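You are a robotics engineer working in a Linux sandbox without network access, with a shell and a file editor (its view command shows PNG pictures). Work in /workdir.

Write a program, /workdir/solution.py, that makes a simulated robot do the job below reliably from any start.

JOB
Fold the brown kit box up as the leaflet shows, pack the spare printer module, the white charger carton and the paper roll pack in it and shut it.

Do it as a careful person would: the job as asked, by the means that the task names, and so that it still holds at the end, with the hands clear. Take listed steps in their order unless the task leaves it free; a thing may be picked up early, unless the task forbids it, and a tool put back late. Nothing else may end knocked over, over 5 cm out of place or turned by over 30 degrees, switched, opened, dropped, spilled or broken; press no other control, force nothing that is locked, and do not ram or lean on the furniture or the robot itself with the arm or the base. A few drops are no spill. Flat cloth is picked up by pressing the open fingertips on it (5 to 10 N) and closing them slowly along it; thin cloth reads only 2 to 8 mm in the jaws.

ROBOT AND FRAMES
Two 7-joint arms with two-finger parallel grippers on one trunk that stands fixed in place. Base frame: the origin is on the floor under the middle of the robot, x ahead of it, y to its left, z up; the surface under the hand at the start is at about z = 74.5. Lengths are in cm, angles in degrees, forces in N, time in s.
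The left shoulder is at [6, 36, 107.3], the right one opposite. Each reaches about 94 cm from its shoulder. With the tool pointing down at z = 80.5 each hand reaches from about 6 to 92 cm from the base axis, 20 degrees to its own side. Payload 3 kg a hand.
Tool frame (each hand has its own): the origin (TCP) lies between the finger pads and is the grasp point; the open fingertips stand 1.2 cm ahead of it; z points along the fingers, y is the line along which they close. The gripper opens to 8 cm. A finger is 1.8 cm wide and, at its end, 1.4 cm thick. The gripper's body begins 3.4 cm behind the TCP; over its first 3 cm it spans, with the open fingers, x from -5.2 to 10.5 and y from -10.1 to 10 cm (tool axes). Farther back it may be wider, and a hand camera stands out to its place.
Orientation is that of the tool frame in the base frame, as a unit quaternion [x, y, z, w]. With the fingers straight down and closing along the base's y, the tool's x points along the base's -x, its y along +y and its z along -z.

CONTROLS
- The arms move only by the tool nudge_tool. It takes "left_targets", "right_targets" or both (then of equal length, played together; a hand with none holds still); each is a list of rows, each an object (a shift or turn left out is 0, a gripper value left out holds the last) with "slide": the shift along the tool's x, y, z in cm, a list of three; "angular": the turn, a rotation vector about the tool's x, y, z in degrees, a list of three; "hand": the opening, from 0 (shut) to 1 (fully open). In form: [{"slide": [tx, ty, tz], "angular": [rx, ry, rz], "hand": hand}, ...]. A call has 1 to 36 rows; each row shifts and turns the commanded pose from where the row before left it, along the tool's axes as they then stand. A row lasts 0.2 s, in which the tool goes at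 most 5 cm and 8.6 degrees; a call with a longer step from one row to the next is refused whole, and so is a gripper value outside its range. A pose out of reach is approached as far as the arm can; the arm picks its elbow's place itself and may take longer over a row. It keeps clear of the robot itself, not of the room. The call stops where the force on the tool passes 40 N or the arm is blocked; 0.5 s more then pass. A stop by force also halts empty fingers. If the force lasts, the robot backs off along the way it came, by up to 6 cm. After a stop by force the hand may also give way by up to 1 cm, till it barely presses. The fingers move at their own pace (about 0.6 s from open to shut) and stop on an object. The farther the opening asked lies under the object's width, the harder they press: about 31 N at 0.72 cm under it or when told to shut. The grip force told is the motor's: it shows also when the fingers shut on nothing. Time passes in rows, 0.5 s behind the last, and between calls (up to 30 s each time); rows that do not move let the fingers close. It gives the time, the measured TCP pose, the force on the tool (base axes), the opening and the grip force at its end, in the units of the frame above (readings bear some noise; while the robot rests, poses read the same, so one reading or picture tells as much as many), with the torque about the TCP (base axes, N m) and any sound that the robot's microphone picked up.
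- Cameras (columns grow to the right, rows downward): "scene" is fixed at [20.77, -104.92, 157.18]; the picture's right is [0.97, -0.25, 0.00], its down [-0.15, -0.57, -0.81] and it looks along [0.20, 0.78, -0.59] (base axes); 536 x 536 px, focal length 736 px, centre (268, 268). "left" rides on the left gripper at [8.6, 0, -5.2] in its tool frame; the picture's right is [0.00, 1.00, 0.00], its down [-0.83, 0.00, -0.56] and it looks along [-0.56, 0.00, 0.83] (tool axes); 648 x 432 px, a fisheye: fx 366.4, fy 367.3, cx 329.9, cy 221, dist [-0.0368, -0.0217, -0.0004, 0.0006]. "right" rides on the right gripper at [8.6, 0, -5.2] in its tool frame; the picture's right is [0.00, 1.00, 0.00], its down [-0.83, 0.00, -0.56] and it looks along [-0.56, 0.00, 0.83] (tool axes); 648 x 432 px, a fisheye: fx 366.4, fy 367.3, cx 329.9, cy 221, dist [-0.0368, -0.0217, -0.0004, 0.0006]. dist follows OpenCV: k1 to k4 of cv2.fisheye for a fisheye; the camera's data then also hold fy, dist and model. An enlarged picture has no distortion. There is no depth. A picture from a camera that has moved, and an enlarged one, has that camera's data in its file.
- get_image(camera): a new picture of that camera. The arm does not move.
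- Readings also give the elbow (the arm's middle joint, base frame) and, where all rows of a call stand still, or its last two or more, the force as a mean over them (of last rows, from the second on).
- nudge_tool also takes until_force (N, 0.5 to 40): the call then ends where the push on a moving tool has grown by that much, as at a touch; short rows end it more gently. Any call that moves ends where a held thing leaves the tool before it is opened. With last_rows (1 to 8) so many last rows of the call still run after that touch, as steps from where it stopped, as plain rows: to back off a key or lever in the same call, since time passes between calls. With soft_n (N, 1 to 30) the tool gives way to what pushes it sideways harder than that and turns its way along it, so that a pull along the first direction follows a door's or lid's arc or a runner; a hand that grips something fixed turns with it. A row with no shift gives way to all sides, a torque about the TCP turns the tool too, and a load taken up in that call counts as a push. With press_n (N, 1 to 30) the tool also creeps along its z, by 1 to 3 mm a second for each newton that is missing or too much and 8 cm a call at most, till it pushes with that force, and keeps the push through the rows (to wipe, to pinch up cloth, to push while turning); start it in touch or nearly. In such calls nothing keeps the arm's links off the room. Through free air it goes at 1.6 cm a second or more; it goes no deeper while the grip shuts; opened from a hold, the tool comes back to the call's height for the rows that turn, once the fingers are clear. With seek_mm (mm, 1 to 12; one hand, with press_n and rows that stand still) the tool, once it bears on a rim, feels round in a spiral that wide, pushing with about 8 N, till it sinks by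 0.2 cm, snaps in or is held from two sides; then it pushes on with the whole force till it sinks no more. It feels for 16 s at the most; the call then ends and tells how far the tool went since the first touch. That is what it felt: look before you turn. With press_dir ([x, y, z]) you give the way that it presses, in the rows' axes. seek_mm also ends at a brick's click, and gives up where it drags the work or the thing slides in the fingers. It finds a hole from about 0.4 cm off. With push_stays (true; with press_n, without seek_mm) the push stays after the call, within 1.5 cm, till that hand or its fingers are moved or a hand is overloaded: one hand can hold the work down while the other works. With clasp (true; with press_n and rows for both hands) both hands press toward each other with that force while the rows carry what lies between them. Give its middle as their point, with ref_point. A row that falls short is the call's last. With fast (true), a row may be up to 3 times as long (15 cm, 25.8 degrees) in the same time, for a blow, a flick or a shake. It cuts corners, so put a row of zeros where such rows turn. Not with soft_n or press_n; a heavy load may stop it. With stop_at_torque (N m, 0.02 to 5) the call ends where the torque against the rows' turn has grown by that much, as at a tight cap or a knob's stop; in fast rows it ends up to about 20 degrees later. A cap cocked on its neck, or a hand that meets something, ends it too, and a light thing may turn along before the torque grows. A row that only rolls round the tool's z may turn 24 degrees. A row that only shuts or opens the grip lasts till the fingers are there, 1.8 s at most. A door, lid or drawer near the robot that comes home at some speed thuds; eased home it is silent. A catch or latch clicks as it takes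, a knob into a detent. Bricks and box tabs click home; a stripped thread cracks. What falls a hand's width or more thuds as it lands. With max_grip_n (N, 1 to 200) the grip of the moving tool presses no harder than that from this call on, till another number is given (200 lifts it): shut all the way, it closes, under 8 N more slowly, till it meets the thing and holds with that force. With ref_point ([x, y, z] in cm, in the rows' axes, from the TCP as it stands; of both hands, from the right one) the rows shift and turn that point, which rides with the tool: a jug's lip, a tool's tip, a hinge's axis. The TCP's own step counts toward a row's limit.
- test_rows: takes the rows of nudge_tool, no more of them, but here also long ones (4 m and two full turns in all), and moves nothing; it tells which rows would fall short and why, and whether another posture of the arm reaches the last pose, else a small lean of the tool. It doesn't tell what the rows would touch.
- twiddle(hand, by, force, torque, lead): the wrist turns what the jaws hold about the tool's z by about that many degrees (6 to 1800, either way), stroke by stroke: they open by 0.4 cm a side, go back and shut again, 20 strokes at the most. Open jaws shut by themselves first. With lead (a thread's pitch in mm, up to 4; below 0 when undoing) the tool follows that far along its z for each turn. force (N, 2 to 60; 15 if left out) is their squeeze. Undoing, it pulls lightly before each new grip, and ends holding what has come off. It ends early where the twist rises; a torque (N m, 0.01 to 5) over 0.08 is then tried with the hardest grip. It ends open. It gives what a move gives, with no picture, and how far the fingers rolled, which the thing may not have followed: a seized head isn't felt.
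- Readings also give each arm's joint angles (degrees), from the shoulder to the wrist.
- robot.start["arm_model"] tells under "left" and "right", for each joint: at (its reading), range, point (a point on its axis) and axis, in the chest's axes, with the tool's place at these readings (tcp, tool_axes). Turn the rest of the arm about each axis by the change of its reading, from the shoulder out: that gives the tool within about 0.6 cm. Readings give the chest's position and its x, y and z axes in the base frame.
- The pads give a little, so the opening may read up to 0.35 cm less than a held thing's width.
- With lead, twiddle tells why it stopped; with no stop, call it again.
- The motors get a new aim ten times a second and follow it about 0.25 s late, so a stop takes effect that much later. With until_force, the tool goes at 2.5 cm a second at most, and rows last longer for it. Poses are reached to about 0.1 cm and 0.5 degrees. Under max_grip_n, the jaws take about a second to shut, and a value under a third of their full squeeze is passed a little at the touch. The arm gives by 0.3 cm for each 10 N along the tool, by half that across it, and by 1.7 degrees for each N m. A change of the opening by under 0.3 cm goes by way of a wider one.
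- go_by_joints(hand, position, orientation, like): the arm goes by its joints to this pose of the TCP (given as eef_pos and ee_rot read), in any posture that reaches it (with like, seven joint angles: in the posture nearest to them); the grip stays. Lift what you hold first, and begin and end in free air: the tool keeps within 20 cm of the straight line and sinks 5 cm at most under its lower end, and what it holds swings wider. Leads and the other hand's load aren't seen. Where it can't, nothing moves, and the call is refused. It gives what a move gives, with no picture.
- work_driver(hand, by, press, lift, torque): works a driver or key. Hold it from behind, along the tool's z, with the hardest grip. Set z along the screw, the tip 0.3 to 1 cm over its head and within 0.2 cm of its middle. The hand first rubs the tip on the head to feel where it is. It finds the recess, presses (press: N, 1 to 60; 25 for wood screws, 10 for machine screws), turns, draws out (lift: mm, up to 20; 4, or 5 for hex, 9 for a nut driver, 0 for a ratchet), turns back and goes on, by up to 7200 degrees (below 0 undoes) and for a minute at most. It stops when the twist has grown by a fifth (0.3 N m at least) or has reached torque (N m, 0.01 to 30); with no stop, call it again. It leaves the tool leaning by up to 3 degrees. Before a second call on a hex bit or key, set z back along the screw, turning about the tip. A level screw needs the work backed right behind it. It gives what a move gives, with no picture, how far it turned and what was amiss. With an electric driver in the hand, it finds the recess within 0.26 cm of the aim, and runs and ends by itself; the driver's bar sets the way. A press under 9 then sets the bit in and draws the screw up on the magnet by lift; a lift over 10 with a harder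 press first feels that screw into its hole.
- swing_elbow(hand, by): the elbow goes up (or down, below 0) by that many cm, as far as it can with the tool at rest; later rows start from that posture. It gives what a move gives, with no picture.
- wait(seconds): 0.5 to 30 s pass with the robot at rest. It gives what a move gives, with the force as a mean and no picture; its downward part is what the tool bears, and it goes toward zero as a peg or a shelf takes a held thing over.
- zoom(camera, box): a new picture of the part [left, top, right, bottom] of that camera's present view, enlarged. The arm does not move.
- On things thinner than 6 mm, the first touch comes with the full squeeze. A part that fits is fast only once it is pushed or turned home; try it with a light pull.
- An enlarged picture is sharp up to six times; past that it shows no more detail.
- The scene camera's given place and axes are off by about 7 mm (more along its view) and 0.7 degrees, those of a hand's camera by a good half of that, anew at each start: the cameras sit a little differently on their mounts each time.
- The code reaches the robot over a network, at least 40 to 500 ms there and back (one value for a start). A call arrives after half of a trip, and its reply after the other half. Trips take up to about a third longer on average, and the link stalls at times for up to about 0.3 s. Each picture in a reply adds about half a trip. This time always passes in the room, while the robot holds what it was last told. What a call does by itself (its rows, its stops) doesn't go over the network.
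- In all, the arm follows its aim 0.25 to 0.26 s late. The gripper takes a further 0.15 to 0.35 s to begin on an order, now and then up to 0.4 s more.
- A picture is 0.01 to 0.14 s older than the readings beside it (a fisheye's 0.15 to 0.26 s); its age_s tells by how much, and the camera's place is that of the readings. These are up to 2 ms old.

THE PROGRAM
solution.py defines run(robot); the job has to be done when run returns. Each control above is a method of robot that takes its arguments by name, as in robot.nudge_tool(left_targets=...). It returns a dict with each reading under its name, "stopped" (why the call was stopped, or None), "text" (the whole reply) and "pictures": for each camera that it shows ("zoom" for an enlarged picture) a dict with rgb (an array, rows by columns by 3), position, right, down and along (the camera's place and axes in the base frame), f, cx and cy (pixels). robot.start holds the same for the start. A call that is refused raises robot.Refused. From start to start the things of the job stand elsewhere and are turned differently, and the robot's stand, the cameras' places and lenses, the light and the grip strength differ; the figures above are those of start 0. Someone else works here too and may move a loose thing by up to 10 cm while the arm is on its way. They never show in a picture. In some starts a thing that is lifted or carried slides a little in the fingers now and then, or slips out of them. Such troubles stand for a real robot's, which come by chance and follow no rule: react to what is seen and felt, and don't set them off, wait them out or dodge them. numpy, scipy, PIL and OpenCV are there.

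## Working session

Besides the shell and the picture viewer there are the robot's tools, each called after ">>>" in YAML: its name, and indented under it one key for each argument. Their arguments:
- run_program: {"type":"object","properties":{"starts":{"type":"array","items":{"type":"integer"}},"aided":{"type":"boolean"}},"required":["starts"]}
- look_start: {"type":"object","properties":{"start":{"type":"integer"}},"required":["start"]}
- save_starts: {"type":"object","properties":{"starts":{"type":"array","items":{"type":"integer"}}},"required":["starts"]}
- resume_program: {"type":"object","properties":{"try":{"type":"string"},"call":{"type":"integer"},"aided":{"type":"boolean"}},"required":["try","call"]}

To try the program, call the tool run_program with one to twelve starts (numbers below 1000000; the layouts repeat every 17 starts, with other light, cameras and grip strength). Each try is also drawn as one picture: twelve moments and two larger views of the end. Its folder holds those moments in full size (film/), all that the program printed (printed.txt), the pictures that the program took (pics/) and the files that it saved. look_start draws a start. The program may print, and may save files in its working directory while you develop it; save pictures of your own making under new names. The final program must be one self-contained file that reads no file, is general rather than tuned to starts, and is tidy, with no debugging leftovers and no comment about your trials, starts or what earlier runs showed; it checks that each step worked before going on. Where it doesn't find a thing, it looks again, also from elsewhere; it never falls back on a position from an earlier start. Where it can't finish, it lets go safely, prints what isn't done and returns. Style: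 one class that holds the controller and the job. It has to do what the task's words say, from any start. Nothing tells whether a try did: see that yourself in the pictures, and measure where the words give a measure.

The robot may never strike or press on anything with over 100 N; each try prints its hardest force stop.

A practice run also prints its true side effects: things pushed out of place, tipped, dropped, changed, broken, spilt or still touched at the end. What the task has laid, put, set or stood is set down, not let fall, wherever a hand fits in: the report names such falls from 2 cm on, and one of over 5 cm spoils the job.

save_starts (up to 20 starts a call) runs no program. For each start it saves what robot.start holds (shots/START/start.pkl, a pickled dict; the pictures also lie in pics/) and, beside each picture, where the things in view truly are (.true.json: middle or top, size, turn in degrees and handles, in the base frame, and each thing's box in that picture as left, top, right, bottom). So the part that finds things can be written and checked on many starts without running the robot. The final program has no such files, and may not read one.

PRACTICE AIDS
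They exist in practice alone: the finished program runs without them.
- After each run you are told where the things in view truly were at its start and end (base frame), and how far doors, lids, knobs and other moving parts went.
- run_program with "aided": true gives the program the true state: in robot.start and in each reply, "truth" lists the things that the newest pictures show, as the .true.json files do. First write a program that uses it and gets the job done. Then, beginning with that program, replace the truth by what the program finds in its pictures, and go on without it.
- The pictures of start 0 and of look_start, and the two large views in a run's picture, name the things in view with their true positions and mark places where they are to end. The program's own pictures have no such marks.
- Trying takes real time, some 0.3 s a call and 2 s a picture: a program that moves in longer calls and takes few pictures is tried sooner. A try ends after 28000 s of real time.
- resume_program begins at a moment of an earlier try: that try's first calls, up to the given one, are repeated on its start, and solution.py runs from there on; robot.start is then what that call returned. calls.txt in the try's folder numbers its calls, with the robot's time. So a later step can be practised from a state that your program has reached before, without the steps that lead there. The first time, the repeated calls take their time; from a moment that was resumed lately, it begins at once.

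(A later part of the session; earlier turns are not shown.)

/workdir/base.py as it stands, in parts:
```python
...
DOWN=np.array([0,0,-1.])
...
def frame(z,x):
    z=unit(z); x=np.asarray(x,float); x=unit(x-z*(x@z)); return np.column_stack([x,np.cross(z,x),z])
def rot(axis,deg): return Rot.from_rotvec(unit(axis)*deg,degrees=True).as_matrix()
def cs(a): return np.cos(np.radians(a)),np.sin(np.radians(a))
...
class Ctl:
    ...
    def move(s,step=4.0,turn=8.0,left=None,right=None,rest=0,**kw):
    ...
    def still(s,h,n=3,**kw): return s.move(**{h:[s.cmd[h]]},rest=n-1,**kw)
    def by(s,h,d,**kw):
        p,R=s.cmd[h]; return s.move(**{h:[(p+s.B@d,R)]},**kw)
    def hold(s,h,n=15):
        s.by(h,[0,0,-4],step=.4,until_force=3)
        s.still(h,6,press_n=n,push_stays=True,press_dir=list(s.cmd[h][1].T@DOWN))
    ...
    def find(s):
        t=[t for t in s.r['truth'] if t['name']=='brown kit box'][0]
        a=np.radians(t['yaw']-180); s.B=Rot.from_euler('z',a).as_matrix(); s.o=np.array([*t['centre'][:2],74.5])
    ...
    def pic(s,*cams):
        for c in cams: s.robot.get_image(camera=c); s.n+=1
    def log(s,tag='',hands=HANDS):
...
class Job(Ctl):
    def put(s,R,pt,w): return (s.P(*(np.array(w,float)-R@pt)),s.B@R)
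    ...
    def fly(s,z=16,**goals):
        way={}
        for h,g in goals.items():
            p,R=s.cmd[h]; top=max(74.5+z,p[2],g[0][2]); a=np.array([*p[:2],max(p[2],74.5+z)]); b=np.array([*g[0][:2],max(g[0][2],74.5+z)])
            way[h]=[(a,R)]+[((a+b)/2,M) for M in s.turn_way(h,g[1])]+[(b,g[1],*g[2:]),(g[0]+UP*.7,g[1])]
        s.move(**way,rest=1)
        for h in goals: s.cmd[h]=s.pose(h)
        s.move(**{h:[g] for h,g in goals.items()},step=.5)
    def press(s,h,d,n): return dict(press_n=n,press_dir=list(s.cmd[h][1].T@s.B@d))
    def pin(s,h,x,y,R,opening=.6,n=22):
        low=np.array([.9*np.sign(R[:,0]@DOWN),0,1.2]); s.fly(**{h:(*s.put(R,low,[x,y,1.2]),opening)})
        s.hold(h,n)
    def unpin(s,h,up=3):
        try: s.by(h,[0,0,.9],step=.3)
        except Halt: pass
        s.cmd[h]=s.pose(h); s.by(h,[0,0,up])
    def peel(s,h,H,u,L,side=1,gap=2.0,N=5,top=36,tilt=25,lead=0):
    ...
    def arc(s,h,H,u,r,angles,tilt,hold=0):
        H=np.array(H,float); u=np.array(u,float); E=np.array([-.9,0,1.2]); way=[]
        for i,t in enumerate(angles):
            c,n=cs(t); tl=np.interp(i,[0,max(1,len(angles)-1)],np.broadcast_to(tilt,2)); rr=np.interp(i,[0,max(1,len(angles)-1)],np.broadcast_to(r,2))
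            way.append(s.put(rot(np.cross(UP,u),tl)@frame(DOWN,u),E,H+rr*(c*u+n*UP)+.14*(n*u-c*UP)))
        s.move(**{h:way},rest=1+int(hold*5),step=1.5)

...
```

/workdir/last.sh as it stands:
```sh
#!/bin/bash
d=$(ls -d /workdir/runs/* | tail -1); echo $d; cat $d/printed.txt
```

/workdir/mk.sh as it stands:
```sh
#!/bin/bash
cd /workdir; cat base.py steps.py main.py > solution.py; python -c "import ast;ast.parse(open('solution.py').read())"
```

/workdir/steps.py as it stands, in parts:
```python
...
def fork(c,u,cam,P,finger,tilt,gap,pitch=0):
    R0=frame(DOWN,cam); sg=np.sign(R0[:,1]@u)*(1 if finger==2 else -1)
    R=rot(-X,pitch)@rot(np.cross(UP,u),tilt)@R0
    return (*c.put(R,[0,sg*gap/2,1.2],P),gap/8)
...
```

>>> resume_program:
  try: "033_start0"
  call: 114
  aided: true

```text
start 0: the program ran to its end; ended at 277 s after 15 calls; force stops 0; side effects: kit box is still touched; kit box lid is still touched; picture: runs/034_start0/film.png
truly, at the start (base frame, cm): brown kit box middle [42.0, -9.6, 74.6], turned 175.0 degrees; spare printer module middle [67.0, 12.7, 76.1], turned 109.0 degrees; brown kit box inside top [42.0, -9.8, 74.8], turned 175.0 degrees; white charger carton middle [32.3, 21.2, 75.9], turned -143.0 degrees; paper roll pack middle [46.4, 25.8, 76.0], turned 125.0 degrees; leaflet middle [75.0, -16.0, 87.8], turned -83.0 degrees; brown kit box left back ear middle [53.3, -21.1, 74.6], turned to 0.0 degrees (shut 90.0, open 0.0); brown kit box left side middle [54.2, -10.7, 74.6], turned to 0.0 degrees (shut 90.0, open 0.0); brown kit box left lid wing middle [51.4, -31.3, 74.6], turned to 0.0 degrees (shut 90.0, open 0.0); brown kit box back wall middle [41.1, -20.1, 74.6], turned to -0.0 degrees (shut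 90.0, open 0.0); brown kit box left front ear middle [55.1, -0.2, 74.6], turned to -0.0 degrees (shut 90.0, open 0.0); marker pen middle [81.8, 22.0, 75.4], turned 160.0 degrees; brown kit box lid middle [40.3, -30.0, 74.6], turned to 0.0 degrees (shut 90.0, open 0.0); brown kit box front wall middle [43.0, 0.8, 74.6], turned to -0.0 degrees (shut 90.0, open 0.0); brown kit box lid flap middle [39.4, -39.4, 74.6], turned to 0.0 degrees (shut 90.0, open 0.0); brown kit box wall top middle [43.2, 3.7, 74.6], turned to -0.0 degrees (shut 90.0, open 0.0)
truly, at the end (base frame, cm): brown kit box middle [42.3, -15.8, 74.6], turned 172.0 degrees; spare printer module middle [67.0, 12.7, 76.1], turned 109.0 degrees; brown kit box inside top [42.2, -16.0, 74.8], turned 172.0 degrees; white charger carton middle [32.3, 21.2, 75.9], turned -143.0 degrees; brown kit box back wall middle [40.9, -26.2, 74.6], turned to 0.0 degrees (shut 90.0, open 0.0); brown kit box right front ear middle [36.6, -7.3, 77.2], turned to 88.6 degrees (shut 90.0, open 0.0); brown kit box inner wall middle [43.4, -7.5, 79.7], turned to 64.9 degrees (shut 90.0, open 0.0); brown kit box wall top middle [43.7, -4.9, 79.0], turned to 53.8 degrees (shut 90.0, open 0.0); brown kit box left back ear middle [51.6, -27.3, 77.2], turned to -23.9 degrees (shut 90.0, open 0.0); brown kit box front wall middle [43.5, -6.4, 76.7], turned to 52.1 degrees (shut 90.0, open 0.0); brown kit box left side middle [51.8, -17.1, 77.2], turned to 89.7 degrees (shut 90.0, open 0.0); brown kit box lid middle [39.5, -36.0, 74.6], turned to -0.0 degrees (shut 90.0, open 0.0); brown kit box right side middle [32.7, -14.5, 77.2], turned to 90.3 degrees (shut 90.0, open 0.0); brown kit box left lid wing middle [50.6, -37.8, 74.7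], turned to 0.2 degrees (shut 90.0, open 0.0); brown kit box left front ear middle [50.0, -9.0, 77.2], turned to 87.1 degrees (shut 90.0, open 0.0); brown kit box right back ear middle [30.1, -24.4, 77.2], turned to -27.5 degrees (shut 90.0, open 0.0)
truly, parts that move: brown kit box left back ear turns from 90 (shut) to 0 (open) degrees: 0 at the start, -23.9 to 0 on the way, -23.9 at the end; brown kit box left side turns from 90 (shut) to 0 (open) degrees: 0 at the start, 0 to 89.9 on the way, 89.7 at the end; brown kit box left lid wing turns from 90 (shut) to 0 (open) degrees: 0 at the start, 0 to 0.2 on the way, 0.2 at the end; brown kit box back wall turns from 90 (shut) to 0 (open) degrees: -0 at the start, -0 to 0.1 on the way, 0 at the end; brown kit box left front ear turns from 90 (shut) to 0 (open) degrees: -0 at the start, -0 to 90 on the way, 87.1 at the end; brown kit box lid turns from 90 (shut) to 0 (open) degrees: 0 at the start, 0 to 0 on the way, -0 at the end; brown kit box front wall turns from 90 (shut) to 0 (open) degrees: -0 at the start, -0 to 90.5 on the way, 52.1 at the end; brown kit box lid flap turns from 90 (shut) to 0 (open) degrees: 0 at the start, 0 to 0 on the way, 0 at the end
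#2 253 look l[-4.99  9.28  7.92] F[ 0.3 -0.  -0.1] box[0.  0.  0.1] 172 t0 fw=90 iw=108 lbe=-24 lfe=90 ls=90 rbe=-28 rfe=90 rs=90 wt=70 
#4 258 down l[-3.36  7.14  2.21] F[0.1 0.1 0.7] box[0.  0.  0.1] 172 t0 fw=90 iw=108 lbe=-24 lfe=90 ls=90 rbe=-28 rfe=90 rs=90 wt=70 
#5 260 shut-2 l[-3.41  7.57  2.24] F[-2.5  8.4  2.5] box[0.  0.  0.1] 172 t0 fw=90 iw=111 lbe=-24 lfe=90 ls=90 rbe=-28 rfe=90 rs=90 wt=69 
0.89
#6 262 open l[-3.43  7.55  2.27] F[ 0.3 -0.9  0.2] box[0.  0.  0.1] 172 t0 fw=89 iw=99 lbe=-24 lfe=90 ls=90 rbe=-28 rfe=90 rs=90 wt=71 
#7 264 shut-5 l[-3.32  7.57  2.29] F[-3.   7.9  4.7] box[0.  0.  0.1] 172 t0 fw=90 iw=111 lbe=-24 lfe=90 ls=90 rbe=-28 rfe=90 rs=90 wt=69 
0.99
#8 267 open l[-3.34  7.56  2.34] F[ 0.3 -1.4  0.3] box[0.  0.  0.1] 172 t0 fw=89 iw=100 lbe=-24 lfe=90 ls=90 rbe=-28 rfe=90 rs=90 wt=71 
#9 269 shut-8 l[-3.28  7.54  2.33] F[-3.3  9.5  5.2] box[0.  0.  0.1] 172 t0 fw=90 iw=111 lbe=-24 lfe=90 ls=90 rbe=-28 rfe=90 rs=90 wt=69 
1.06
#10 271 open l[-3.33  7.5   2.3 ] F[ 0.1 -1.   0.9] box[0.  0.  0.1] 172 t0 fw=89 iw=99 lbe=-24 lfe=90 ls=90 rbe=-28 rfe=90 rs=90 wt=72 
#13 277 look l[-5.06  9.37  7.95] F[-0.3  0.3 -0.3] box[0.1 0.  0.1] 172 t0 fw=52 iw=65 lbe=-24 lfe=87 ls=90 rbe=-28 rfe=89 rs=90 wt=54
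```

```bash
cd /workdir && ls runs/034_start0/pics | grep zoom; python -c "
from PIL import Image;import glob
f=sorted(glob.glob('runs/034_start0/pics/*zoom.png'))
ims=[Image.open(x) for x in f]
o=Image.new('RGB',(sum(i.width for i in ims),ims[0].height));x=0
for i in ims:o.paste(i,(x,0));x+=i.width
o.save('pics/v.png')"
```

```text
150_zoom.json
150_zoom.png
164_zoom.json
164_zoom.png
```

View /workdir/pics/v.png

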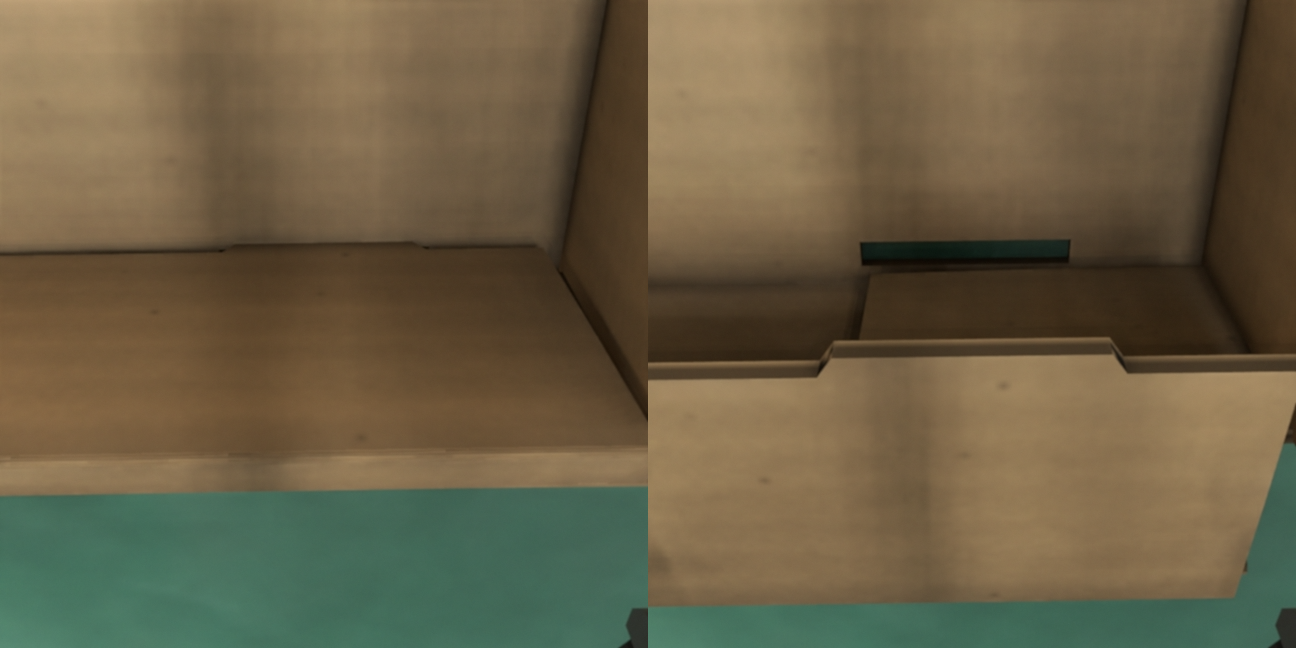

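```bash
cd /workdir && cat > main.py <<'E'
def main(c):
    h='left'
    f=lambda y,z,t,g=4.3:fork(c,Y,-X,[-3.3,y,z],1,t,g)
    c.move(left=[f(7.5,1.3,-2,0)],rest=6,max_grip_n=12); c.log('shut',[h]); print(c.r['left_opening'],c.r['left_gripper_force'])
    for n in (6,12,18,25):
        c.still(h,8,**c.press(h,DOWN,n)); c.log(f'p{n}',[h])
    c.move(left=[(*c.cmd[h],.4)],rest=4); c.log('open',[h])
E
./mk.sh
```

```text
(no output)
```

>>> resume_program:
  try: "032_start0"
  call: 104
  aided: true

```text
start 0: the program ran to its end; ended at 245 s after 6 calls; force stops 0; side effects: kit box is still touched; kit box inner is still touched; kit box lid is still touched; picture: runs/035_start0/film.png
truly, at the start (base frame, cm): brown kit box middle [42.0, -9.6, 74.6], turned 175.0 degrees; spare printer module middle [67.0, 12.7, 76.1], turned 109.0 degrees; brown kit box inside top [42.0, -9.8, 74.8], turned 175.0 degrees; white charger carton middle [32.3, 21.2, 75.9], turned -143.0 degrees; paper roll pack middle [46.4, 25.8, 76.0], turned 125.0 degrees; leaflet middle [75.0, -16.0, 87.8], turned -83.0 degrees; brown kit box left back ear middle [53.3, -21.1, 74.6], turned to 0.0 degrees (shut 90.0, open 0.0); brown kit box left side middle [54.2, -10.7, 74.6], turned to 0.0 degrees (shut 90.0, open 0.0); brown kit box left lid wing middle [51.4, -31.3, 74.6], turned to 0.0 degrees (shut 90.0, open 0.0); brown kit box back wall middle [41.1, -20.1, 74.6], turned to -0.0 degrees (shut 90.0, open 0.0); brown kit box left front ear middle [55.1, -0.2, 74.6], turned to -0.0 degrees (shut 90.0, open 0.0); marker pen middle [81.8, 22.0, 75.4], turned 160.0 degrees; brown kit box lid middle [40.3, -30.0, 74.6], turned to 0.0 degrees (shut 90.0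, open 0.0); brown kit box front wall middle [43.0, 0.8, 74.6], turned to -0.0 degrees (shut 90.0, open 0.0); brown kit box lid flap middle [39.4, -39.4, 74.6], turned to 0.0 degrees (shut 90.0, open 0.0); brown kit box wall top middle [43.2, 3.7, 74.6], turned to -0.0 degrees (shut 90.0, open 0.0)
truly, at the end (base frame, cm): brown kit box middle [42.3, -15.7, 74.6], turned 172.0 degrees; spare printer module middle [67.0, 12.7, 76.1], turned 109.0 degrees; brown kit box inside top [42.2, -15.9, 74.8], turned 172.0 degrees; brown kit box front wall middle [43.3, -7.8, 77.2], turned to 88.3 degrees (shut 90.0, open 0.0); brown kit box inner wall middle [43.1, -9.3, 77.6], turned to 85.0 degrees (shut 90.0, open 0.0); brown kit box back wall middle [40.9, -26.1, 74.6], turned to 0.0 degrees (shut 90.0, open 0.0); brown kit box wall top middle [43.3, -8.1, 79.8], turned to 76.7 degrees (shut 90.0, open 0.0); brown kit box left back ear middle [51.6, -27.3, 77.2], turned to -23.9 degrees (shut 90.0, open 0.0); brown kit box right side middle [32.7, -14.4, 77.2], turned to 90.6 degrees (shut 90.0, open 0.0); brown kit box left side middle [51.8, -17.0, 77.2], turned to 90.0 degrees (shut 90.0, open 0.0); brown kit box lid middle [39.5, -36.0, 74.6], turned to -0.0 degrees (shut 90.0, open 0.0); brown kit box left lid wing middle [50.5, -37.8, 74.7], turned to 0.2 degrees (shut 90.0, open 0.0); brown kit box right back ear middle [30.1, -24.3, 77.2], turned to -27.5 degrees (shut 90.0, open 0.0); brown kit box right lid wing middle [28.4, -34.8, 74.7], turned to 0.2 degrees (shut 90.0, open 0.0); brown kit box lid flap middle [38.2, -45.4, 74.7], turned to 0.0 degrees (shut 90.0, open 0.0); leaflet middle [75.0, -16.0, 87.8], turned -83.0 degrees
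truly, parts that move: brown kit box left back ear turns from 90 (shut) to 0 (open) degrees: 0 at the start, -23.9 to 0 on the way, -23.9 at the end; brown kit box left side turns from 90 (shut) to 0 (open) degrees: 0 at the start, 0 to 90 on the way, 90 at the end; brown kit box left lid wing turns from 90 (shut) to 0 (open) degrees: 0 at the start, 0 to 0.2 on the way, 0.2 at the end; brown kit box back wall turns from 90 (shut) to 0 (open) degrees: -0 at the start, -0 to 0.1 on the way, 0 at the end; brown kit box left front ear turns from 90 (shut) to 0 (open) degrees: -0 at the start, -0 to 90 on the way, 89.5 at the end; brown kit box lid turns from 90 (shut) to 0 (open) degrees: 0 at the start, 0 to 0 on the way, -0 at the end; brown kit box front wall turns from 90 (shut) to 0 (open) degrees: -0 at the start, -0 to 90.5 on the way, 88.3 at the end; brown kit box lid flap turns from 90 (shut) to 0 (open) degrees: 0 at the start, 0 to 0 on the way, 0 at the end
#1 233 shut l[-3.56  7.27  2.65] F[-6.  -9.2  6.8] box[0.  0.  0.1] 172 t0 fw=89 iw=90 lbe=-24 lfe=90 ls=90 rbe=-28 rs=91 wt=78 
1.8 12.2
#2 235 p6 l[-3.55  7.29  2.65] F[-6.1 -7.9  5.9] box[-0.   0.1  0.1] 172 t0 fw=89 iw=91 lbe=-24 lfe=90 ls=90 rbe=-28 rs=91 wt=78 
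#3 238 p12 l[-3.53  7.3   2.65] F[-8.  -5.9 11.8] box[0.1 0.1 0.1] 172 t0 fw=89 iw=92 lbe=-24 lfe=90 ls=90 rbe=-28 rs=91 wt=77 
#4 240 p18 l[-3.38  7.3   2.4 ] F[-6.6 -5.6 16. ] box[0.1 0.1 0.1] 172 t0 fw=89 iw=93 lbe=-24 lfe=90 ls=90 rbe=-28 rs=91 wt=77 
#5 242 p25 l[-3.29  7.27  2.11] F[-4.9 -4.6 23.3] ERR0.7,1 box[0.1 0.1 0.1] 172 t0 fw=89 iw=93 lbe=-24 lfe=90 ls=90 rbe=-28 rs=91 wt=76 
#6 245 open l[-3.29  7.23  2.18] F[ 0.3 -1.3  0.4] ERR0.7,1 box[0.1 0.1 0.1] 172 t0 fw=88 iw=85 lbe=-24 lfe=90 ls=90 rbe=-28 rs=91 wt=77
```

```bash
cd /workdir && cat > main.py <<'E'
def main(c):
    h='left'
    f=lambda y,z,t,g=4.3:fork(c,Y,-X,[-3.3,y,z],1,t,g)
    c.move(left=[f(7.6,1.3,-2,0)],rest=6); c.log('shut',[h]); print(c.r['left_opening'],c.r['left_gripper_force'])
    for n in (10,20,28):
        c.still(h,8,**c.press(h,DOWN,n)); c.log(f'p{n}',[h]); print(c.r['left_opening'],c.r['left_gripper_force'])
    c.still(h,10,**c.press(h,DOWN,25),max_grip_n=15); c.log(f'g15',[h]); print(c.r['left_opening'],c.r['left_gripper_force'])
    c.move(left=[(*c.cmd[h],.4)],rest=4); c.log('open',[h])
E
./mk.sh
```

```text
(no output)
```

>>> resume_program:
  try: "032_start0"
  call: 104
  aided: true

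```text
start 0: the program ran to its end; ended at 245 s after 6 calls; force stops 0; side effects: kit box is still touched; kit box lid is still touched; picture: runs/036_start0/film.png
truly, at the start (base frame, cm): brown kit box middle [42.0, -9.6, 74.6], turned 175.0 degrees; spare printer module middle [67.0, 12.7, 76.1], turned 109.0 degrees; brown kit box inside top [42.0, -9.8, 74.8], turned 175.0 degrees; white charger carton middle [32.3, 21.2, 75.9], turned -143.0 degrees; paper roll pack middle [46.4, 25.8, 76.0], turned 125.0 degrees; leaflet middle [75.0, -16.0, 87.8], turned -83.0 degrees; brown kit box left back ear middle [53.3, -21.1, 74.6], turned to 0.0 degrees (shut 90.0, open 0.0); brown kit box left side middle [54.2, -10.7, 74.6], turned to 0.0 degrees (shut 90.0, open 0.0); brown kit box left lid wing middle [51.4, -31.3, 74.6], turned to 0.0 degrees (shut 90.0, open 0.0); brown kit box back wall middle [41.1, -20.1, 74.6], turned to -0.0 degrees (shut 90.0, open 0.0); brown kit box left front ear middle [55.1, -0.2, 74.6], turned to -0.0 degrees (shut 90.0, open 0.0); marker pen middle [81.8, 22.0, 75.4], turned 160.0 degrees; brown kit box lid middle [40.3, -30.0, 74.6], turned to 0.0 degrees (shut 90.0, open 0.0); brown kit box front wall middle [43.0, 0.8, 74.6], turned to -0.0 degrees (shut 90.0, open 0.0); brown kit box lid flap middle [39.4, -39.4, 74.6], turned to 0.0 degrees (shut 90.0, open 0.0); brown kit box wall top middle [43.2, 3.7, 74.6], turned to -0.0 degrees (shut 90.0, open 0.0)
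truly, at the end (base frame, cm): brown kit box middle [42.3, -15.8, 74.6], turned 172.0 degrees; spare printer module middle [67.0, 12.7, 76.1], turned 109.0 degrees; brown kit box inside top [42.2, -15.9, 74.8], turned 172.0 degrees; brown kit box front wall middle [43.3, -7.9, 77.2], turned to 89.5 degrees (shut 90.0, open 0.0); brown kit box inner wall middle [43.2, -8.6, 77.3], turned to 97.9 degrees (shut 90.0, open 0.0); brown kit box wall top middle [43.3, -8.2, 79.8], turned to 81.2 degrees (shut 90.0, open 0.0); brown kit box back wall middle [40.9, -26.1, 74.6], turned to 0.0 degrees (shut 90.0, open 0.0); brown kit box left back ear middle [51.6, -27.3, 77.2], turned to -23.9 degrees (shut 90.0, open 0.0); brown kit box right side middle [32.7, -14.5, 77.2], turned to 90.7 degrees (shut 90.0, open 0.0); brown kit box left front ear middle [49.9, -9.1, 77.2], turned to 89.6 degrees (shut 90.0, open 0.0); brown kit box left side middle [51.8, -17.1, 77.2], turned to 90.1 degrees (shut 90.0, open 0.0); brown kit box lid middle [39.5, -36.0, 74.6], turned to -0.0 degrees (shut 90.0, open 0.0); brown kit box left lid wing middle [50.5, -37.8, 74.7], turned to 0.2 degrees (shut 90.0, open 0.0); brown kit box right back ear middle [30.1, -24.3, 77.2], turned to -27.5 degrees (shut 90.0, open 0.0); brown kit box right lid wing middle [28.4, -34.8, 74.7], turned to 0.2 degrees (shut 90.0, open 0.0); brown kit box lid flap middle [38.2, -45.4, 74.7], turned to 0.0 degrees (shut 90.0, open 0.0)
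truly, parts that move: brown kit box left back ear turns from 90 (shut) to 0 (open) degrees: 0 at the start, -23.9 to 0 on the way, -23.9 at the end; brown kit box left side turns from 90 (shut) to 0 (open) degrees: 0 at the start, 0 to 90.1 on the way, 90.1 at the end; brown kit box left lid wing turns from 90 (shut) to 0 (open) degrees: 0 at the start, 0 to 0.2 on the way, 0.2 at the end; brown kit box back wall turns from 90 (shut) to 0 (open) degrees: -0 at the start, -0 to 0.1 on the way, 0 at the end; brown kit box left front ear turns from 90 (shut) to 0 (open) degrees: -0 at the start, -0 to 89.6 on the way, 89.6 at the end; brown kit box lid turns from 90 (shut) to 0 (open) degrees: 0 at the start, 0 to 0 on the way, -0 at the end; brown kit box front wall turns from 90 (shut) to 0 (open) degrees: -0 at the start, -0 to 90.5 on the way, 89.5 at the end; brown kit box lid flap turns from 90 (shut) to 0 (open) degrees: 0 at the start, 0 to 0 on the way, 0 at the end
#1 233 shut l[-3.51  7.62  2.71] F[-6.8 -2.4  9.1] box[0.  0.  0.1] 172 t0 fw=90 iw=108 lbe=-24 ls=90 rbe=-28 rs=91 wt=72 
0.91 30.7
#2 235 p10 l[-3.49  7.62  2.7 ] F[-7.3 -2.1  9.9] box[0.  0.  0.1] 172 t0 fw=90 iw=107 lbe=-24 ls=90 rbe=-28 rs=91 wt=73 
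0.91 31.1
#3 238 p20 l[-3.48  7.61  2.69] F[-10.    1.   19.2] box[0.1 0.  0.1] 172 t0 fw=90 iw=106 lbe=-24 ls=90 rbe=-28 rs=91 wt=74 
0.91 30.9
#4 240 p28 l[-3.47  7.61  2.63] F[-9.9  3.1 27.3] ERR0.7,0 box[0.1 0.  0.1] 172 t0 fw=90 iw=104 lbe=-24 ls=90 rbe=-28 rs=91 wt=76 
0.91 30.7
  !! 5 heard: click, click
#5 242 g15 l[-3.31  7.6   2.08] F[-6.7  0.3 22.9] ERR0.6,0 box[0.1 0.  0.1] 172 t0 fw=90 iw=100 lbe=-24 ls=90 rbe=-28 rs=91 wt=81 
0.93 16.0
#6 245 open l[-3.24  7.61  2.13] F[-0.7  0.1  0.5] ERR0.7,0 box[0.1 0.  0.1] 172 t0 fw=90 iw=98 lbe=-24 ls=90 rbe=-28 rs=91 wt=81
```

```bash
cd /workdir
python - <<'E'
import json,glob,numpy as np
for s in range(17):
    T={}
    for f in glob.glob(f'shots/{s}/pics/*.true.json'):
        for t in json.load(open(f))['things']: T[t['name']]=t
    b=T['brown kit box']; o=f"{s:2d} box({b['centre'][0]:.0f},{b['centre'][1]:.0f},{(b['yaw'])%360-180:.0f})"
    if 'leaflet' in T:
        l=T['leaflet']; a=np.radians(l['yaw']); d=np.array([np.cos(a),np.sin(a)]); n=np.array([-d[1],d[0]]); n*=np.sign(n[0])
        c=np.array(l['centre'][:2])-n*l['size'][1]/2; e=sorted([c+d*21,c-d*21],key=lambda p:p[1])
        o+=f" foot({e[0][0]:.0f},{e[0][1]:.0f})-({e[1][0]:.0f},{e[1][1]:.0f})"
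    for k,t in T.items():
        if not k.startswith(('brown','leaflet')): o+=f" {k.split()[-1][:4]}({t['centre'][0]:.0f},{t['centre'][1]:.0f})"
    print(o)
E
```

```text
 0 box(42,-10,-5) foot(68,-38)-(63,4) modu(67,13) cart(32,21) pack(46,26) pen(82,22)
 1 box(52,-22,-10) modu(50,9) cart(38,16) pack(34,5)
 2 box(49,-14,-13) foot(62,-47)-(65,-5) modu(54,13) cart(32,4) pack(43,14)
 3 box(60,-10,-5) foot(84,-33)-(75,8) modu(68,25) cart(51,13) pack(43,27)
 4 box(41,-12,-17) foot(68,-40)-(66,2) modu(60,16) cart(47,20) pack(38,16) pen(82,22)
 5 box(48,-16,1) modu(61,12) cart(48,15) pack(50,27)
 6 box(43,-13,-12) modu(68,-6) cart(52,13) pack(37,15) pen(87,12)
 7 box(55,-20,-27) modu(61,25) cart(55,6) pack(45,8)
 8 box(52,-18,-19) foot(67,-47)-(78,-6) modu(75,3) cart(57,8) pack(46,18)
 9 box(44,-21,0) foot(73,-36)-(71,6) modu(62,19) cart(57,3) pack(48,14)
10 box(39,-19,-10) modu(41,14) cart(68,13) pack(34,4)
11 box(55,-18,-28) modu(80,6) cart(52,10) pack(49,22)
12 box(44,-20,21) foot(74,-35)-(60,5) modu(50,21) cart(47,7) pack(33,6)
13 box(44,-19,-9) foot(57,-51)-(70,-11) modu(66,-1) cart(47,7) pack(42,20) pen(82,12)
14 box(48,1,9) foot(64,-33)-(70,9) modu(67,23) cart(38,28) pack(56,33)
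15 box(49,-28,19) modu(49,13) cart(36,12) pack(40,-2)
16 box(39,-16,-6) foot(70,-42)-(67,-0) modu(60,9) cart(49,16) pack(35,12) pen(82,17)
```

```bash
cd /workdir && cat >> steps.py <<'E'
def hold_front(c,n=22):
    h='left'; R=rot(-X,12)@frame(DOWN,Y)
    c.fly(z=9,left=(*c.put(R,[0,0,1.2],[0,7.5,6.6]),1))
    c.hold(h,n); c.log('hold')
def back_ear(c,sx,top=156):
    h='right'; sy=-1; H=np.array([9.66*sx,7.55*sy,2.6])
    def at(a,off=0,r=3.6):
        d=np.array([-sx*cs(a)[1],sy*cs(a)[0],0]); b=np.clip(a,60,115); n=np.array([sx*cs(b)[0],sy*cs(b)[1],0]); m=np.array([sx*cs(a)[0],sy*cs(a)[1],0])
        return c.put(frame(DOWN,n),[0,0,1.2],H+r*d+m*(.14+.9*cs(a-b)[0]+2.1*abs(cs(a-b)[1])+off))
    c.fly(z=9,**{h:(*at(0,3.3),0)})
    c.move(**{h:[at(a) for a in np.linspace(0,top,12)]},step=1.2,rest=15); c.log('ear',[h])
    c.move(**{h:[at(a) for a in (130,110,90,75,60)]},step=1.5); c.log('back',[h])
def back_wall(c):
    h='right'; H=[0,-7.88,.14]
    c.peel(h,H,-Y,24.27,tilt=20,N=4,top=16,lead=.1)
    c.arc(h,H,-Y,(23.5,22.3),np.linspace(18,40,5),20); c.log('arc',[h])
    c.arc(h,H,-Y,(22.3,21.3),np.linspace(45,98,10),(20,10),hold=4); c.log('arc')
    c.arc(h,H,-Y,(21.3,22),np.linspace(90,42,7),(10,20)); c.log('back',[h])
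    c.by(h,[0,-4,0]); c.by(h,[0,0,10]); c.log('free',[h])
E
cat > main.py <<'E'
def main(c):
    c.still('left',1,max_grip_n=200)
    c.by('left',[0,0,8]); c.unpin('right',10); c.move(right=[c.put(frame(DOWN,-Y),[0,0,0],[0,-14,12])]); c.find()
    hold_front(c); back_ear(c,-1); back_ear(c,1); back_wall(c)
    c.pic('scene')
E
./mk.sh
```

```text
(no output)
```

>>> resume_program:
  try: "036_start0"
  call: 110
  aided: true

```text
start 0: the program ran to its end; ended at 265 s after 10 calls; force stops 0; side effects: kit box roll is still touched; picture: runs/037_start0/film.png
truly, at the start (base frame, cm): brown kit box middle [42.0, -9.6, 74.6], turned 175.0 degrees; spare printer module middle [67.0, 12.7, 76.1], turned 109.0 degrees; brown kit box inside top [42.0, -9.8, 74.8], turned 175.0 degrees; white charger carton middle [32.3, 21.2, 75.9], turned -143.0 degrees; paper roll pack middle [46.4, 25.8, 76.0], turned 125.0 degrees; leaflet middle [75.0, -16.0, 87.8], turned -83.0 degrees; brown kit box left back ear middle [53.3, -21.1, 74.6], turned to 0.0 degrees (shut 90.0, open 0.0); brown kit box left side middle [54.2, -10.7, 74.6], turned to 0.0 degrees (shut 90.0, open 0.0); brown kit box left lid wing middle [51.4, -31.3, 74.6], turned to 0.0 degrees (shut 90.0, open 0.0); brown kit box back wall middle [41.1, -20.1, 74.6], turned to -0.0 degrees (shut 90.0, open 0.0); brown kit box left front ear middle [55.1, -0.2, 74.6], turned to -0.0 degrees (shut 90.0, open 0.0); marker pen middle [81.8, 22.0, 75.4], turned 160.0 degrees; brown kit box lid middle [40.3, -30.0, 74.6], turned to 0.0 degrees (shut 90.0, open 0.0); brown kit box front wall middle [43.0, 0.8, 74.6], turned to -0.0 degrees (shut 90.0, open 0.0); brown kit box lid flap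 middle [39.4, -39.4, 74.6], turned to 0.0 degrees (shut 90.0, open 0.0); brown kit box wall top middle [43.2, 3.7, 74.6], turned to -0.0 degrees (shut 90.0, open 0.0)
truly, at the end (base frame, cm): brown kit box middle [42.3, -15.8, 74.6], turned 172.0 degrees; spare printer module middle [67.0, 12.7, 76.1], turned 109.0 degrees; brown kit box inside top [42.2, -15.9, 74.8], turned 172.0 degrees; white charger carton middle [32.3, 21.2, 75.9], turned -143.0 degrees; paper roll pack middle [46.4, 25.8, 76.0], turned 125.0 degrees; brown kit box wall top middle [43.3, -8.3, 79.8], turned to 81.2 degrees (shut 90.0, open 0.0); brown kit box inner wall middle [43.2, -8.7, 77.3], turned to 97.9 degrees (shut 90.0, open 0.0); brown kit box front wall middle [43.3, -8.0, 77.2], turned to 90.5 degrees (shut 90.0, open 0.0); brown kit box right back ear middle [30.1, -24.3, 77.2], turned to -27.5 degrees (shut 90.0, open 0.0); brown kit box left side middle [51.8, -17.1, 77.2], turned to 90.1 degrees (shut 90.0, open 0.0); brown kit box right side middle [32.7, -14.5, 77.2], turned to 90.7 degrees (shut 90.0, open 0.0); brown kit box right lid wing middle [28.4, -34.8, 74.7], turned to 0.2 degrees (shut 90.0, open 0.0); brown kit box back wall middle [40.8, -26.1, 74.7], turned to -0.0 degrees (shut 90.0, open 0.0); brown kit box lid middle [39.5, -36.0, 74.7], turned to -0.0 degrees (shut 90.0, open 0.0); brown kit box left back ear middle [51.6, -27.3, 77.2], turned to -23.9 degrees (shut 90.0, open 0.0); brown kit box lid flap middle [38.2, -45.4, 74.7], turned to 0.0 degrees (shut 90.0, open 0.0)
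truly, parts that move: brown kit box left back ear turns from 90 (shut) to 0 (open) degrees: 0 at the start, -23.9 to 0 on the way, -23.9 at the end; brown kit box left side turns from 90 (shut) to 0 (open) degrees: 0 at the start, 0 to 90.1 on the way, 90.1 at the end; brown kit box left lid wing turns from 90 (shut) to 0 (open) degrees: 0 at the start, 0 to 0.2 on the way, 0.2 at the end; brown kit box back wall turns from 90 (shut) to 0 (open) degrees: -0 at the start, -0 to 0.1 on the way, -0 at the end; brown kit box left front ear turns from 90 (shut) to 0 (open) degrees: -0 at the start, -0 to -0 on the way, -0 at the end; brown kit box lid turns from 90 (shut) to 0 (open) degrees: 0 at the start, 0 to 0 on the way, -0 at the end; brown kit box front wall turns from 90 (shut) to 0 (open) degrees: -0 at the start, -0 to 90.5 on the way, 90.5 at the end; brown kit box lid flap turns from 90 (shut) to 0 (open) degrees: 0 at the start, 0 to 0 on the way, 0 at the end
#9 262 hold l[-0.    7.78  6.64] F[-3.5  1.5 18.9] r[ -0.11 -13.89  12.1 ] F[-0.1  0.  -0.1] box[0.  0.  0.1] 172 t0 fw=90 iw=98 lbe=-24 ls=90 rbe=-28 rs=91 wt=81 
  !! 10 right hand out of reach, approached as far as the arm can: row 4 (row 4: joint 4 at its end (1 is at the shoulder); short by 0.8 cm and 1.0 degrees)
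#10 264  l[0.01 7.77 6.64] F[-3.5  1.7 20.7] r[-10.98 -11.87  10.08] F[-1.3  0.6 -0.4] box[0.  0.  0.1] 172 t0 fw=90 iw=98 lbe=-24 ls=90 rbe=-28 rs=91 wt=81 
HALT
```

```bash
cd /workdir && ./last.sh | cut -c1-220 | head -8
```

```text
/workdir/runs/037_start0
#9 262 hold l[-0.    7.78  6.64] F[-3.5  1.5 18.9] r[ -0.11 -13.89  12.1 ] F[-0.1  0.  -0.1] box[0.  0.  0.1] 172 t0 fw=90 iw=98 lbe=-24 ls=90 rbe=-28 rs=91 wt=81 
  !! 10 right hand out of reach, approached as far as the arm can: row 4 (row 4: joint 4 at its end (1 is at the shoulder); short by 0.8 cm and 1.0 degrees)
#10 264  l[0.01 7.77 6.64] F[-3.5  1.7 20.7] r[-10.98 -11.87  10.08] F[-1.3  0.6 -0.4] box[0.  0.  0.1] 172 t0 fw=90 iw=98 lbe=-24 ls=90 rbe=-28 rs=91 wt=81 
HALT
```

```bash
cd /workdir && python - <<'E'
s=open('steps.py').read()
a=s.index('def hold_front'); b=s.index('def back_wall')
s=s[:a]+'''def hold_front(c,n=22):
    h='left'; R=frame(DOWN,-X)
    c.fly(z=9,left=(*c.put(R,[0,0,1.2],[0,7.55,2.0]),.45))
    c.move(left=[(*c.cmd[h],0)],rest=3); c.log('pinch',[h])
def bear(c,n=22):
    c.still('left',8,push_stays=True,**c.press('left',DOWN,n)); c.log('bear')
def back_ear(c,sx,top=156):
    h='left'; sy=-1; H=np.array([9.66*sx,7.55*sy,2.6])
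    def at(a,off=0,r=3.6):
        d=np.array([-sx*cs(a)[1],sy*cs(a)[0],0]); b=np.clip(a,60,120); n=np.array([sx*cs(b)[0],sy*cs(b)[1],0]); m=np.array([sx*cs(a)[0],sy*cs(a)[1],0])
        return c.put(frame(DOWN,-n),[0,0,1.2],H+r*d+m*(.14+.9*cs(a-b)[0]+2.1*abs(cs(a-b)[1])+off))
    c.fly(z=9,**{h:(*at(0,3.3),0)})
    c.move(**{h:[at(a) for a in np.linspace(0,top,12)]},step=1.2,rest=15); c.log('ear',[h])
    c.move(**{h:[at(a) for a in (130,110,90,75,60)]},step=1.5); c.log('back',[h])
'''+s[b:]
open('steps.py','w').write(s)
E
cat > main.py <<'E'
def main(c):
    c.still('left',1,max_grip_n=200)
    c.by('left',[0,0,8]); c.unpin('right',10); c.find()
    c.pin('right',0,-25.5,frame(DOWN,-Y),1,14)
    back_ear(c,-1); back_ear(c,1); hold_front(c); c.unpin('right',5); bear(c); c.find()
    back_wall(c)
    c.pic('scene')
E
./mk.sh
```

```text
(no output)
```

>>> resume_program:
  try: "036_start0"
  call: 110
  aided: true

```text
start 0: the program ran to its end; ended at 263 s after 9 calls; force stops 0; side effects: kit box lid is still touched; picture: runs/038_start0/film.png
truly, at the start (base frame, cm): brown kit box middle [42.0, -9.6, 74.6], turned 175.0 degrees; spare printer module middle [67.0, 12.7, 76.1], turned 109.0 degrees; brown kit box inside top [42.0, -9.8, 74.8], turned 175.0 degrees; white charger carton middle [32.3, 21.2, 75.9], turned -143.0 degrees; paper roll pack middle [46.4, 25.8, 76.0], turned 125.0 degrees; leaflet middle [75.0, -16.0, 87.8], turned -83.0 degrees; brown kit box left back ear middle [53.3, -21.1, 74.6], turned to 0.0 degrees (shut 90.0, open 0.0); brown kit box left side middle [54.2, -10.7, 74.6], turned to 0.0 degrees (shut 90.0, open 0.0); brown kit box left lid wing middle [51.4, -31.3, 74.6], turned to 0.0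 degrees (shut 90.0, open 0.0); brown kit box back wall middle [41.1, -20.1, 74.6], turned to -0.0 degrees (shut 90.0, open 0.0); brown kit box left front ear middle [55.1, -0.2, 74.6], turned to -0.0 degrees (shut 90.0, open 0.0); marker pen middle [81.8, 22.0, 75.4], turned 160.0 degrees; brown kit box lid middle [40.3, -30.0, 74.6], turned to 0.0 degrees (shut 90.0, open 0.0); brown kit box front wall middle [43.0, 0.8, 74.6], turned to -0.0 degrees (shut 90.0, open 0.0); brown kit box lid flap middle [39.4, -39.4, 74.6], turned to 0.0 degrees (shut 90.0, open 0.0); brown kit box wall top middle [43.2, 3.7, 74.6], turned to -0.0 degrees (shut 90.0, open 0.0)
truly, at the end (base frame, cm): brown kit box middle [42.3, -15.8, 74.6], turned 172.0 degrees; spare printer module middle [67.0, 12.7, 76.1], turned 109.0 degrees; brown kit box inside top [42.2, -15.9, 74.8], turned 172.0 degrees; brown kit box lid flap middle [38.2, -45.4, 74.6], turned to 0.1 degrees (shut 90.0, open 0.0); brown kit box lid middle [39.5, -36.0, 74.6], turned to -0.0 degrees (shut 90.0, open 0.0); brown kit box right back ear middle [30.1, -24.3, 77.2], turned to -27.5 degrees (shut 90.0, open 0.0); brown kit box right lid wing middle [28.4, -34.8, 74.7], turned to 0.2 degrees (shut 90.0, open 0.0); brown kit box right side middle [32.7, -14.5, 77.2], turned to 90.7 degrees (shut 90.0, open 0.0); brown kit box left lid wing middle [50.5, -37.8, 74.7], turned to 0.2 degrees (shut 90.0, open 0.0); brown kit box back wall middle [40.8, -26.1, 74.6], turned to -0.0 degrees (shut 90.0, open 0.0); brown kit box left back ear middle [51.6, -27.3, 77.2], turned to -23.9 degrees (shut 90.0, open 0.0); brown kit box wall top middle [43.3, -8.2, 79.8], turned to 81.2 degrees (shut 90.0, open 0.0); brown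 kit box inner wall middle [43.2, -8.6, 77.3], turned to 97.9 degrees (shut 90.0, open 0.0); brown kit box front wall middle [43.3, -7.9, 77.2], turned to 89.5 degrees (shut 90.0, open 0.0); brown kit box left side middle [51.8, -17.1, 77.2], turned to 90.1 degrees (shut 90.0, open 0.0); leaflet middle [75.0, -16.0, 87.8], turned -83.0 degrees
truly, parts that move: brown kit box left back ear turns from 90 (shut) to 0 (open) degrees: 0 at the start, -23.9 to 0 on the way, -23.9 at the end; brown kit box left side turns from 90 (shut) to 0 (open) degrees: 0 at the start, 0 to 90.1 on the way, 90.1 at the end; brown kit box left lid wing turns from 90 (shut) to 0 (open) degrees: 0 at the start, 0 to 0.2 on the way, 0.2 at the end; brown kit box back wall turns from 90 (shut) to 0 (open) degrees: -0 at the start, -0 to -0 on the way, -0 at the end; brown kit box left front ear turns from 90 (shut) to 0 (open) degrees: -0 at the start, -0 to 89.6 on the way, 89.6 at the end; brown kit box lid turns from 90 (shut) to 0 (open) degrees: 0 at the start, 0 to 0 on the way, -0 at the end; brown kit box front wall turns from 90 (shut) to 0 (open) degrees: -0 at the start, -0 to 89.5 on the way, 89.5 at the end; brown kit box lid flap turns from 90 (shut) to 0 (open) degrees: 0 at the start, 0 to 0.1 on the way, 0.1 at the end
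  !! 9 left hand out of reach, approached as far as the arm can: row 17 (row 17: the arm would meet the other arm; short by 1.2 cm and 7.0 degrees)
#9 263  l[-15.   -9.9   7.9] F[ 0.4  0.9 -0.2] r[ -0.15 -25.47   1.52] F[-2.3 -0.9 12.8] box[0.  0.  0.1] 172 t0 fw=90 iw=98 lbe=-24 lfe=90 ls=90 rbe=-28 rs=91 wt=81 
HALT
```

```bash
cd /workdir && ./last.sh | cut -c1-220 | head -8
```

```text
/workdir/runs/038_start0
  !! 9 left hand out of reach, approached as far as the arm can: row 17 (row 17: the arm would meet the other arm; short by 1.2 cm and 7.0 degrees)
#9 263  l[-15.   -9.9   7.9] F[ 0.4  0.9 -0.2] r[ -0.15 -25.47   1.52] F[-2.3 -0.9 12.8] box[0.  0.  0.1] 172 t0 fw=90 iw=98 lbe=-24 lfe=90 ls=90 rbe=-28 rs=91 wt=81 
HALT
```

```bash
cd /workdir && sed -i 's/b=np.clip(a,60,120)/b=np.clip(a,80,120)/' steps.py && cat > main.py <<'E'
def main(c):
    c.still('left',1,max_grip_n=200)
    c.by('left',[0,0,8]); c.unpin('right',10); c.find()
    c.pin('right',6,-27,rot(Y,15)@frame(DOWN,-X),.7,14)
    back_ear(c,-1); back_ear(c,1); hold_front(c); c.unpin('right',5); bear(c); c.find()
    back_wall(c)
    c.pic('scene')
E
./mk.sh
```

```text
(no output)
```

>>> resume_program:
  try: "036_start0"
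  call: 110
  aided: true

```text
start 0: the program ran to its end; ended at 275 s after 13 calls; force stops 0; side effects: kit box lid is still touched; kit box flap is still touched; picture: runs/039_start0/film.png
truly, at the start (base frame, cm): brown kit box middle [42.0, -9.6, 74.6], turned 175.0 degrees; spare printer module middle [67.0, 12.7, 76.1], turned 109.0 degrees; brown kit box inside top [42.0, -9.8, 74.8], turned 175.0 degrees; white charger carton middle [32.3, 21.2, 75.9], turned -143.0 degrees; paper roll pack middle [46.4, 25.8, 76.0], turned 125.0 degrees; leaflet middle [75.0, -16.0, 87.8], turned -83.0 degrees; brown kit box left back ear middle [53.3, -21.1, 74.6], turned to 0.0 degrees (shut 90.0, open 0.0); brown kit box left side middle [54.2, -10.7, 74.6], turned to 0.0 degrees (shut 90.0, open 0.0); brown kit box left lid wing middle [51.4, -31.3, 74.6], turned to 0.0 degrees (shut 90.0, open 0.0); brown kit box back wall middle [41.1, -20.1, 74.6], turned to -0.0 degrees (shut 90.0, open 0.0); brown kit box left front ear middle [55.1, -0.2, 74.6], turned to -0.0 degrees (shut 90.0, open 0.0); marker pen middle [81.8, 22.0, 75.4], turned 160.0 degrees; brown kit box lid middle [40.3, -30.0, 74.6], turned to 0.0 degrees (shut 90.0, open 0.0); brown kit box front wall middle [43.0, 0.8, 74.6], turned to -0.0 degrees (shut 90.0, open 0.0); brown kit box lid flap middle [39.4, -39.4, 74.6], turned to 0.0 degrees (shut 90.0, open 0.0); brown kit box wall top middle [43.2, 3.7, 74.6], turned to -0.0 degrees (shut 90.0, open 0.0)
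truly, at the end (base frame, cm): brown kit box middle [42.3, -15.8, 74.7], turned 172.0 degrees; spare printer module middle [67.0, 12.7, 76.1], turned 109.0 degrees; brown kit box inside top [42.2, -15.9, 74.8], turned 172.0 degrees; white charger carton middle [32.3, 21.2, 75.9], turned -143.0 degrees; brown kit box lid flap middle [38.2, -45.4, 74.6], turned to 0.0 degrees (shut 90.0, open 0.0); brown kit box left back ear middle [51.6, -27.3, 77.2], turned to -23.9 degrees (shut 90.0, open 0.0); brown kit box lid middle [39.5, -36.0, 74.6], turned to 0.0 degrees (shut 90.0, open 0.0); brown kit box left lid wing middle [50.5, -37.8, 74.7], turned to 0.2 degrees (shut 90.0, open 0.0); brown kit box left side middle [51.8, -17.1, 77.2], turned to 90.1 degrees (shut 90.0, open 0.0); brown kit box back wall middle [40.8, -26.1, 74.7], turned to -0.1 degrees (shut 90.0, open 0.0); brown kit box right lid wing middle [28.4, -34.8, 74.7], turned to 0.2 degrees (shut 90.0, open 0.0); brown kit box right back ear middle [34.5, -22.5, 77.2], turned to 88.0 degrees (shut 90.0, open 0.0); brown kit box wall top middle [43.3, -8.2, 79.8], turned to 81.2 degrees (shut 90.0, open 0.0); brown kit box inner wall middle [43.2, -8.6, 77.3], turned to 97.9 degrees (shut 90.0, open 0.0); leaflet middle [75.0, -16.0, 87.8], turned -83.0 degrees; brown kit box front wall middle [43.3, -7.9, 77.2], turned to 89.5 degrees (shut 90.0, open 0.0)
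truly, parts that move: brown kit box left back ear turns from 90 (shut) to 0 (open) degrees: 0 at the start, -23.9 to 0 on the way, -23.9 at the end; brown kit box left side turns from 90 (shut) to 0 (open) degrees: 0 at the start, 0 to 90.1 on the way, 90.1 at the end; brown kit box left lid wing turns from 90 (shut) to 0 (open) degrees: 0 at the start, 0 to 0.2 on the way, 0.2 at the end; brown kit box back wall turns from 90 (shut) to 0 (open) degrees: -0 at the start, -0.2 to -0 on the way, -0.1 at the end; brown kit box left front ear turns from 90 (shut) to 0 (open) degrees: -0 at the start, -0 to 89.6 on the way, 89.6 at the end; brown kit box lid turns from 90 (shut) to 0 (open) degrees: 0 at the start, 0 to 0.2 on the way, 0 at the end; brown kit box front wall turns from 90 (shut) to 0 (open) degrees: -0 at the start, -0 to 89.5 on the way, 89.5 at the end; brown kit box lid flap turns from 90 (shut) to 0 (open) degrees: 0 at the start, 0 to 0 on the way, 0 at the end
#11 270 ear l[-6.28 -5.24  3.58] F[ 0.9 -0.1  0.2] box[0.  0.  0.2] 172 t0 fw=90 iw=98 lbe=-24 lfe=90 ls=90 rbe=156 rs=91 wt=81 
#12 273 back l[ -7.7  -11.04   3.51] F[ 0.1 -0.1  0.2] box[0.  0.  0.2] 172 t0 fw=90 iw=98 lbe=-24 lfe=90 ls=90 rbe=88 rs=91 wt=81 
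  !! 13 left hand out of reach, approached as far as the arm can: row 8 (row 8: the arm is stretched; short by 1.8 cm and 1.0 degrees)
#13 275  l[ 13.21 -11.4    8.51] F[-0.4 -0.1  0. ] r[  5.32 -26.97   1.69] F[-4.8  0.7 16.9] box[0.  0.  0.2] 172 t0 fw=90 iw=98 lbe=-24 lfe=90 ls=90 rbe=88 wt=81 
HALT
```

```bash
cd /workdir && ./last.sh | cut -c1-220 | head -8
```

```text
/workdir/runs/039_start0
#11 270 ear l[-6.28 -5.24  3.58] F[ 0.9 -0.1  0.2] box[0.  0.  0.2] 172 t0 fw=90 iw=98 lbe=-24 lfe=90 ls=90 rbe=156 rs=91 wt=81 
#12 273 back l[ -7.7  -11.04   3.51] F[ 0.1 -0.1  0.2] box[0.  0.  0.2] 172 t0 fw=90 iw=98 lbe=-24 lfe=90 ls=90 rbe=88 rs=91 wt=81 
  !! 13 left hand out of reach, approached as far as the arm can: row 8 (row 8: the arm is stretched; short by 1.8 cm and 1.0 degrees)
#13 275  l[ 13.21 -11.4    8.51] F[-0.4 -0.1  0. ] r[  5.32 -26.97   1.69] F[-4.8  0.7 16.9] box[0.  0.  0.2] 172 t0 fw=90 iw=98 lbe=-24 lfe=90 ls=90 rbe=88 wt=81 
HALT
```

```bash
cd /workdir && python - <<'E'
s=open('steps.py').read()
s=s.replace("h='left'; sy=-1; H=np.array([9.66*sx,7.55*sy,2.6])","h='left' if sx<0 else 'right'; sy=-1; H=np.array([9.66*sx,7.55*sy,2.6])")
s=s.replace("b=np.clip(a,80,120)","b=np.clip(a,80,120) if sx<0 else 85").replace("c.put(frame(DOWN,-n),[0,0,1.2],H+r*d","c.put(frame(DOWN,n*sx),[0,0,1.2],H+r*d")
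s=s.replace("[0,7.55,2.0]","[-5,7.55,2.0]")
open('steps.py','w').write(s)
E
cat > main.py <<'E'
def main(c):
    hold_front(c); c.unpin('right',5); bear(c); c.find()
    back_ear(c,1); back_wall(c)
    c.pic('scene')
E
./mk.sh
```

```text
(no output)
```

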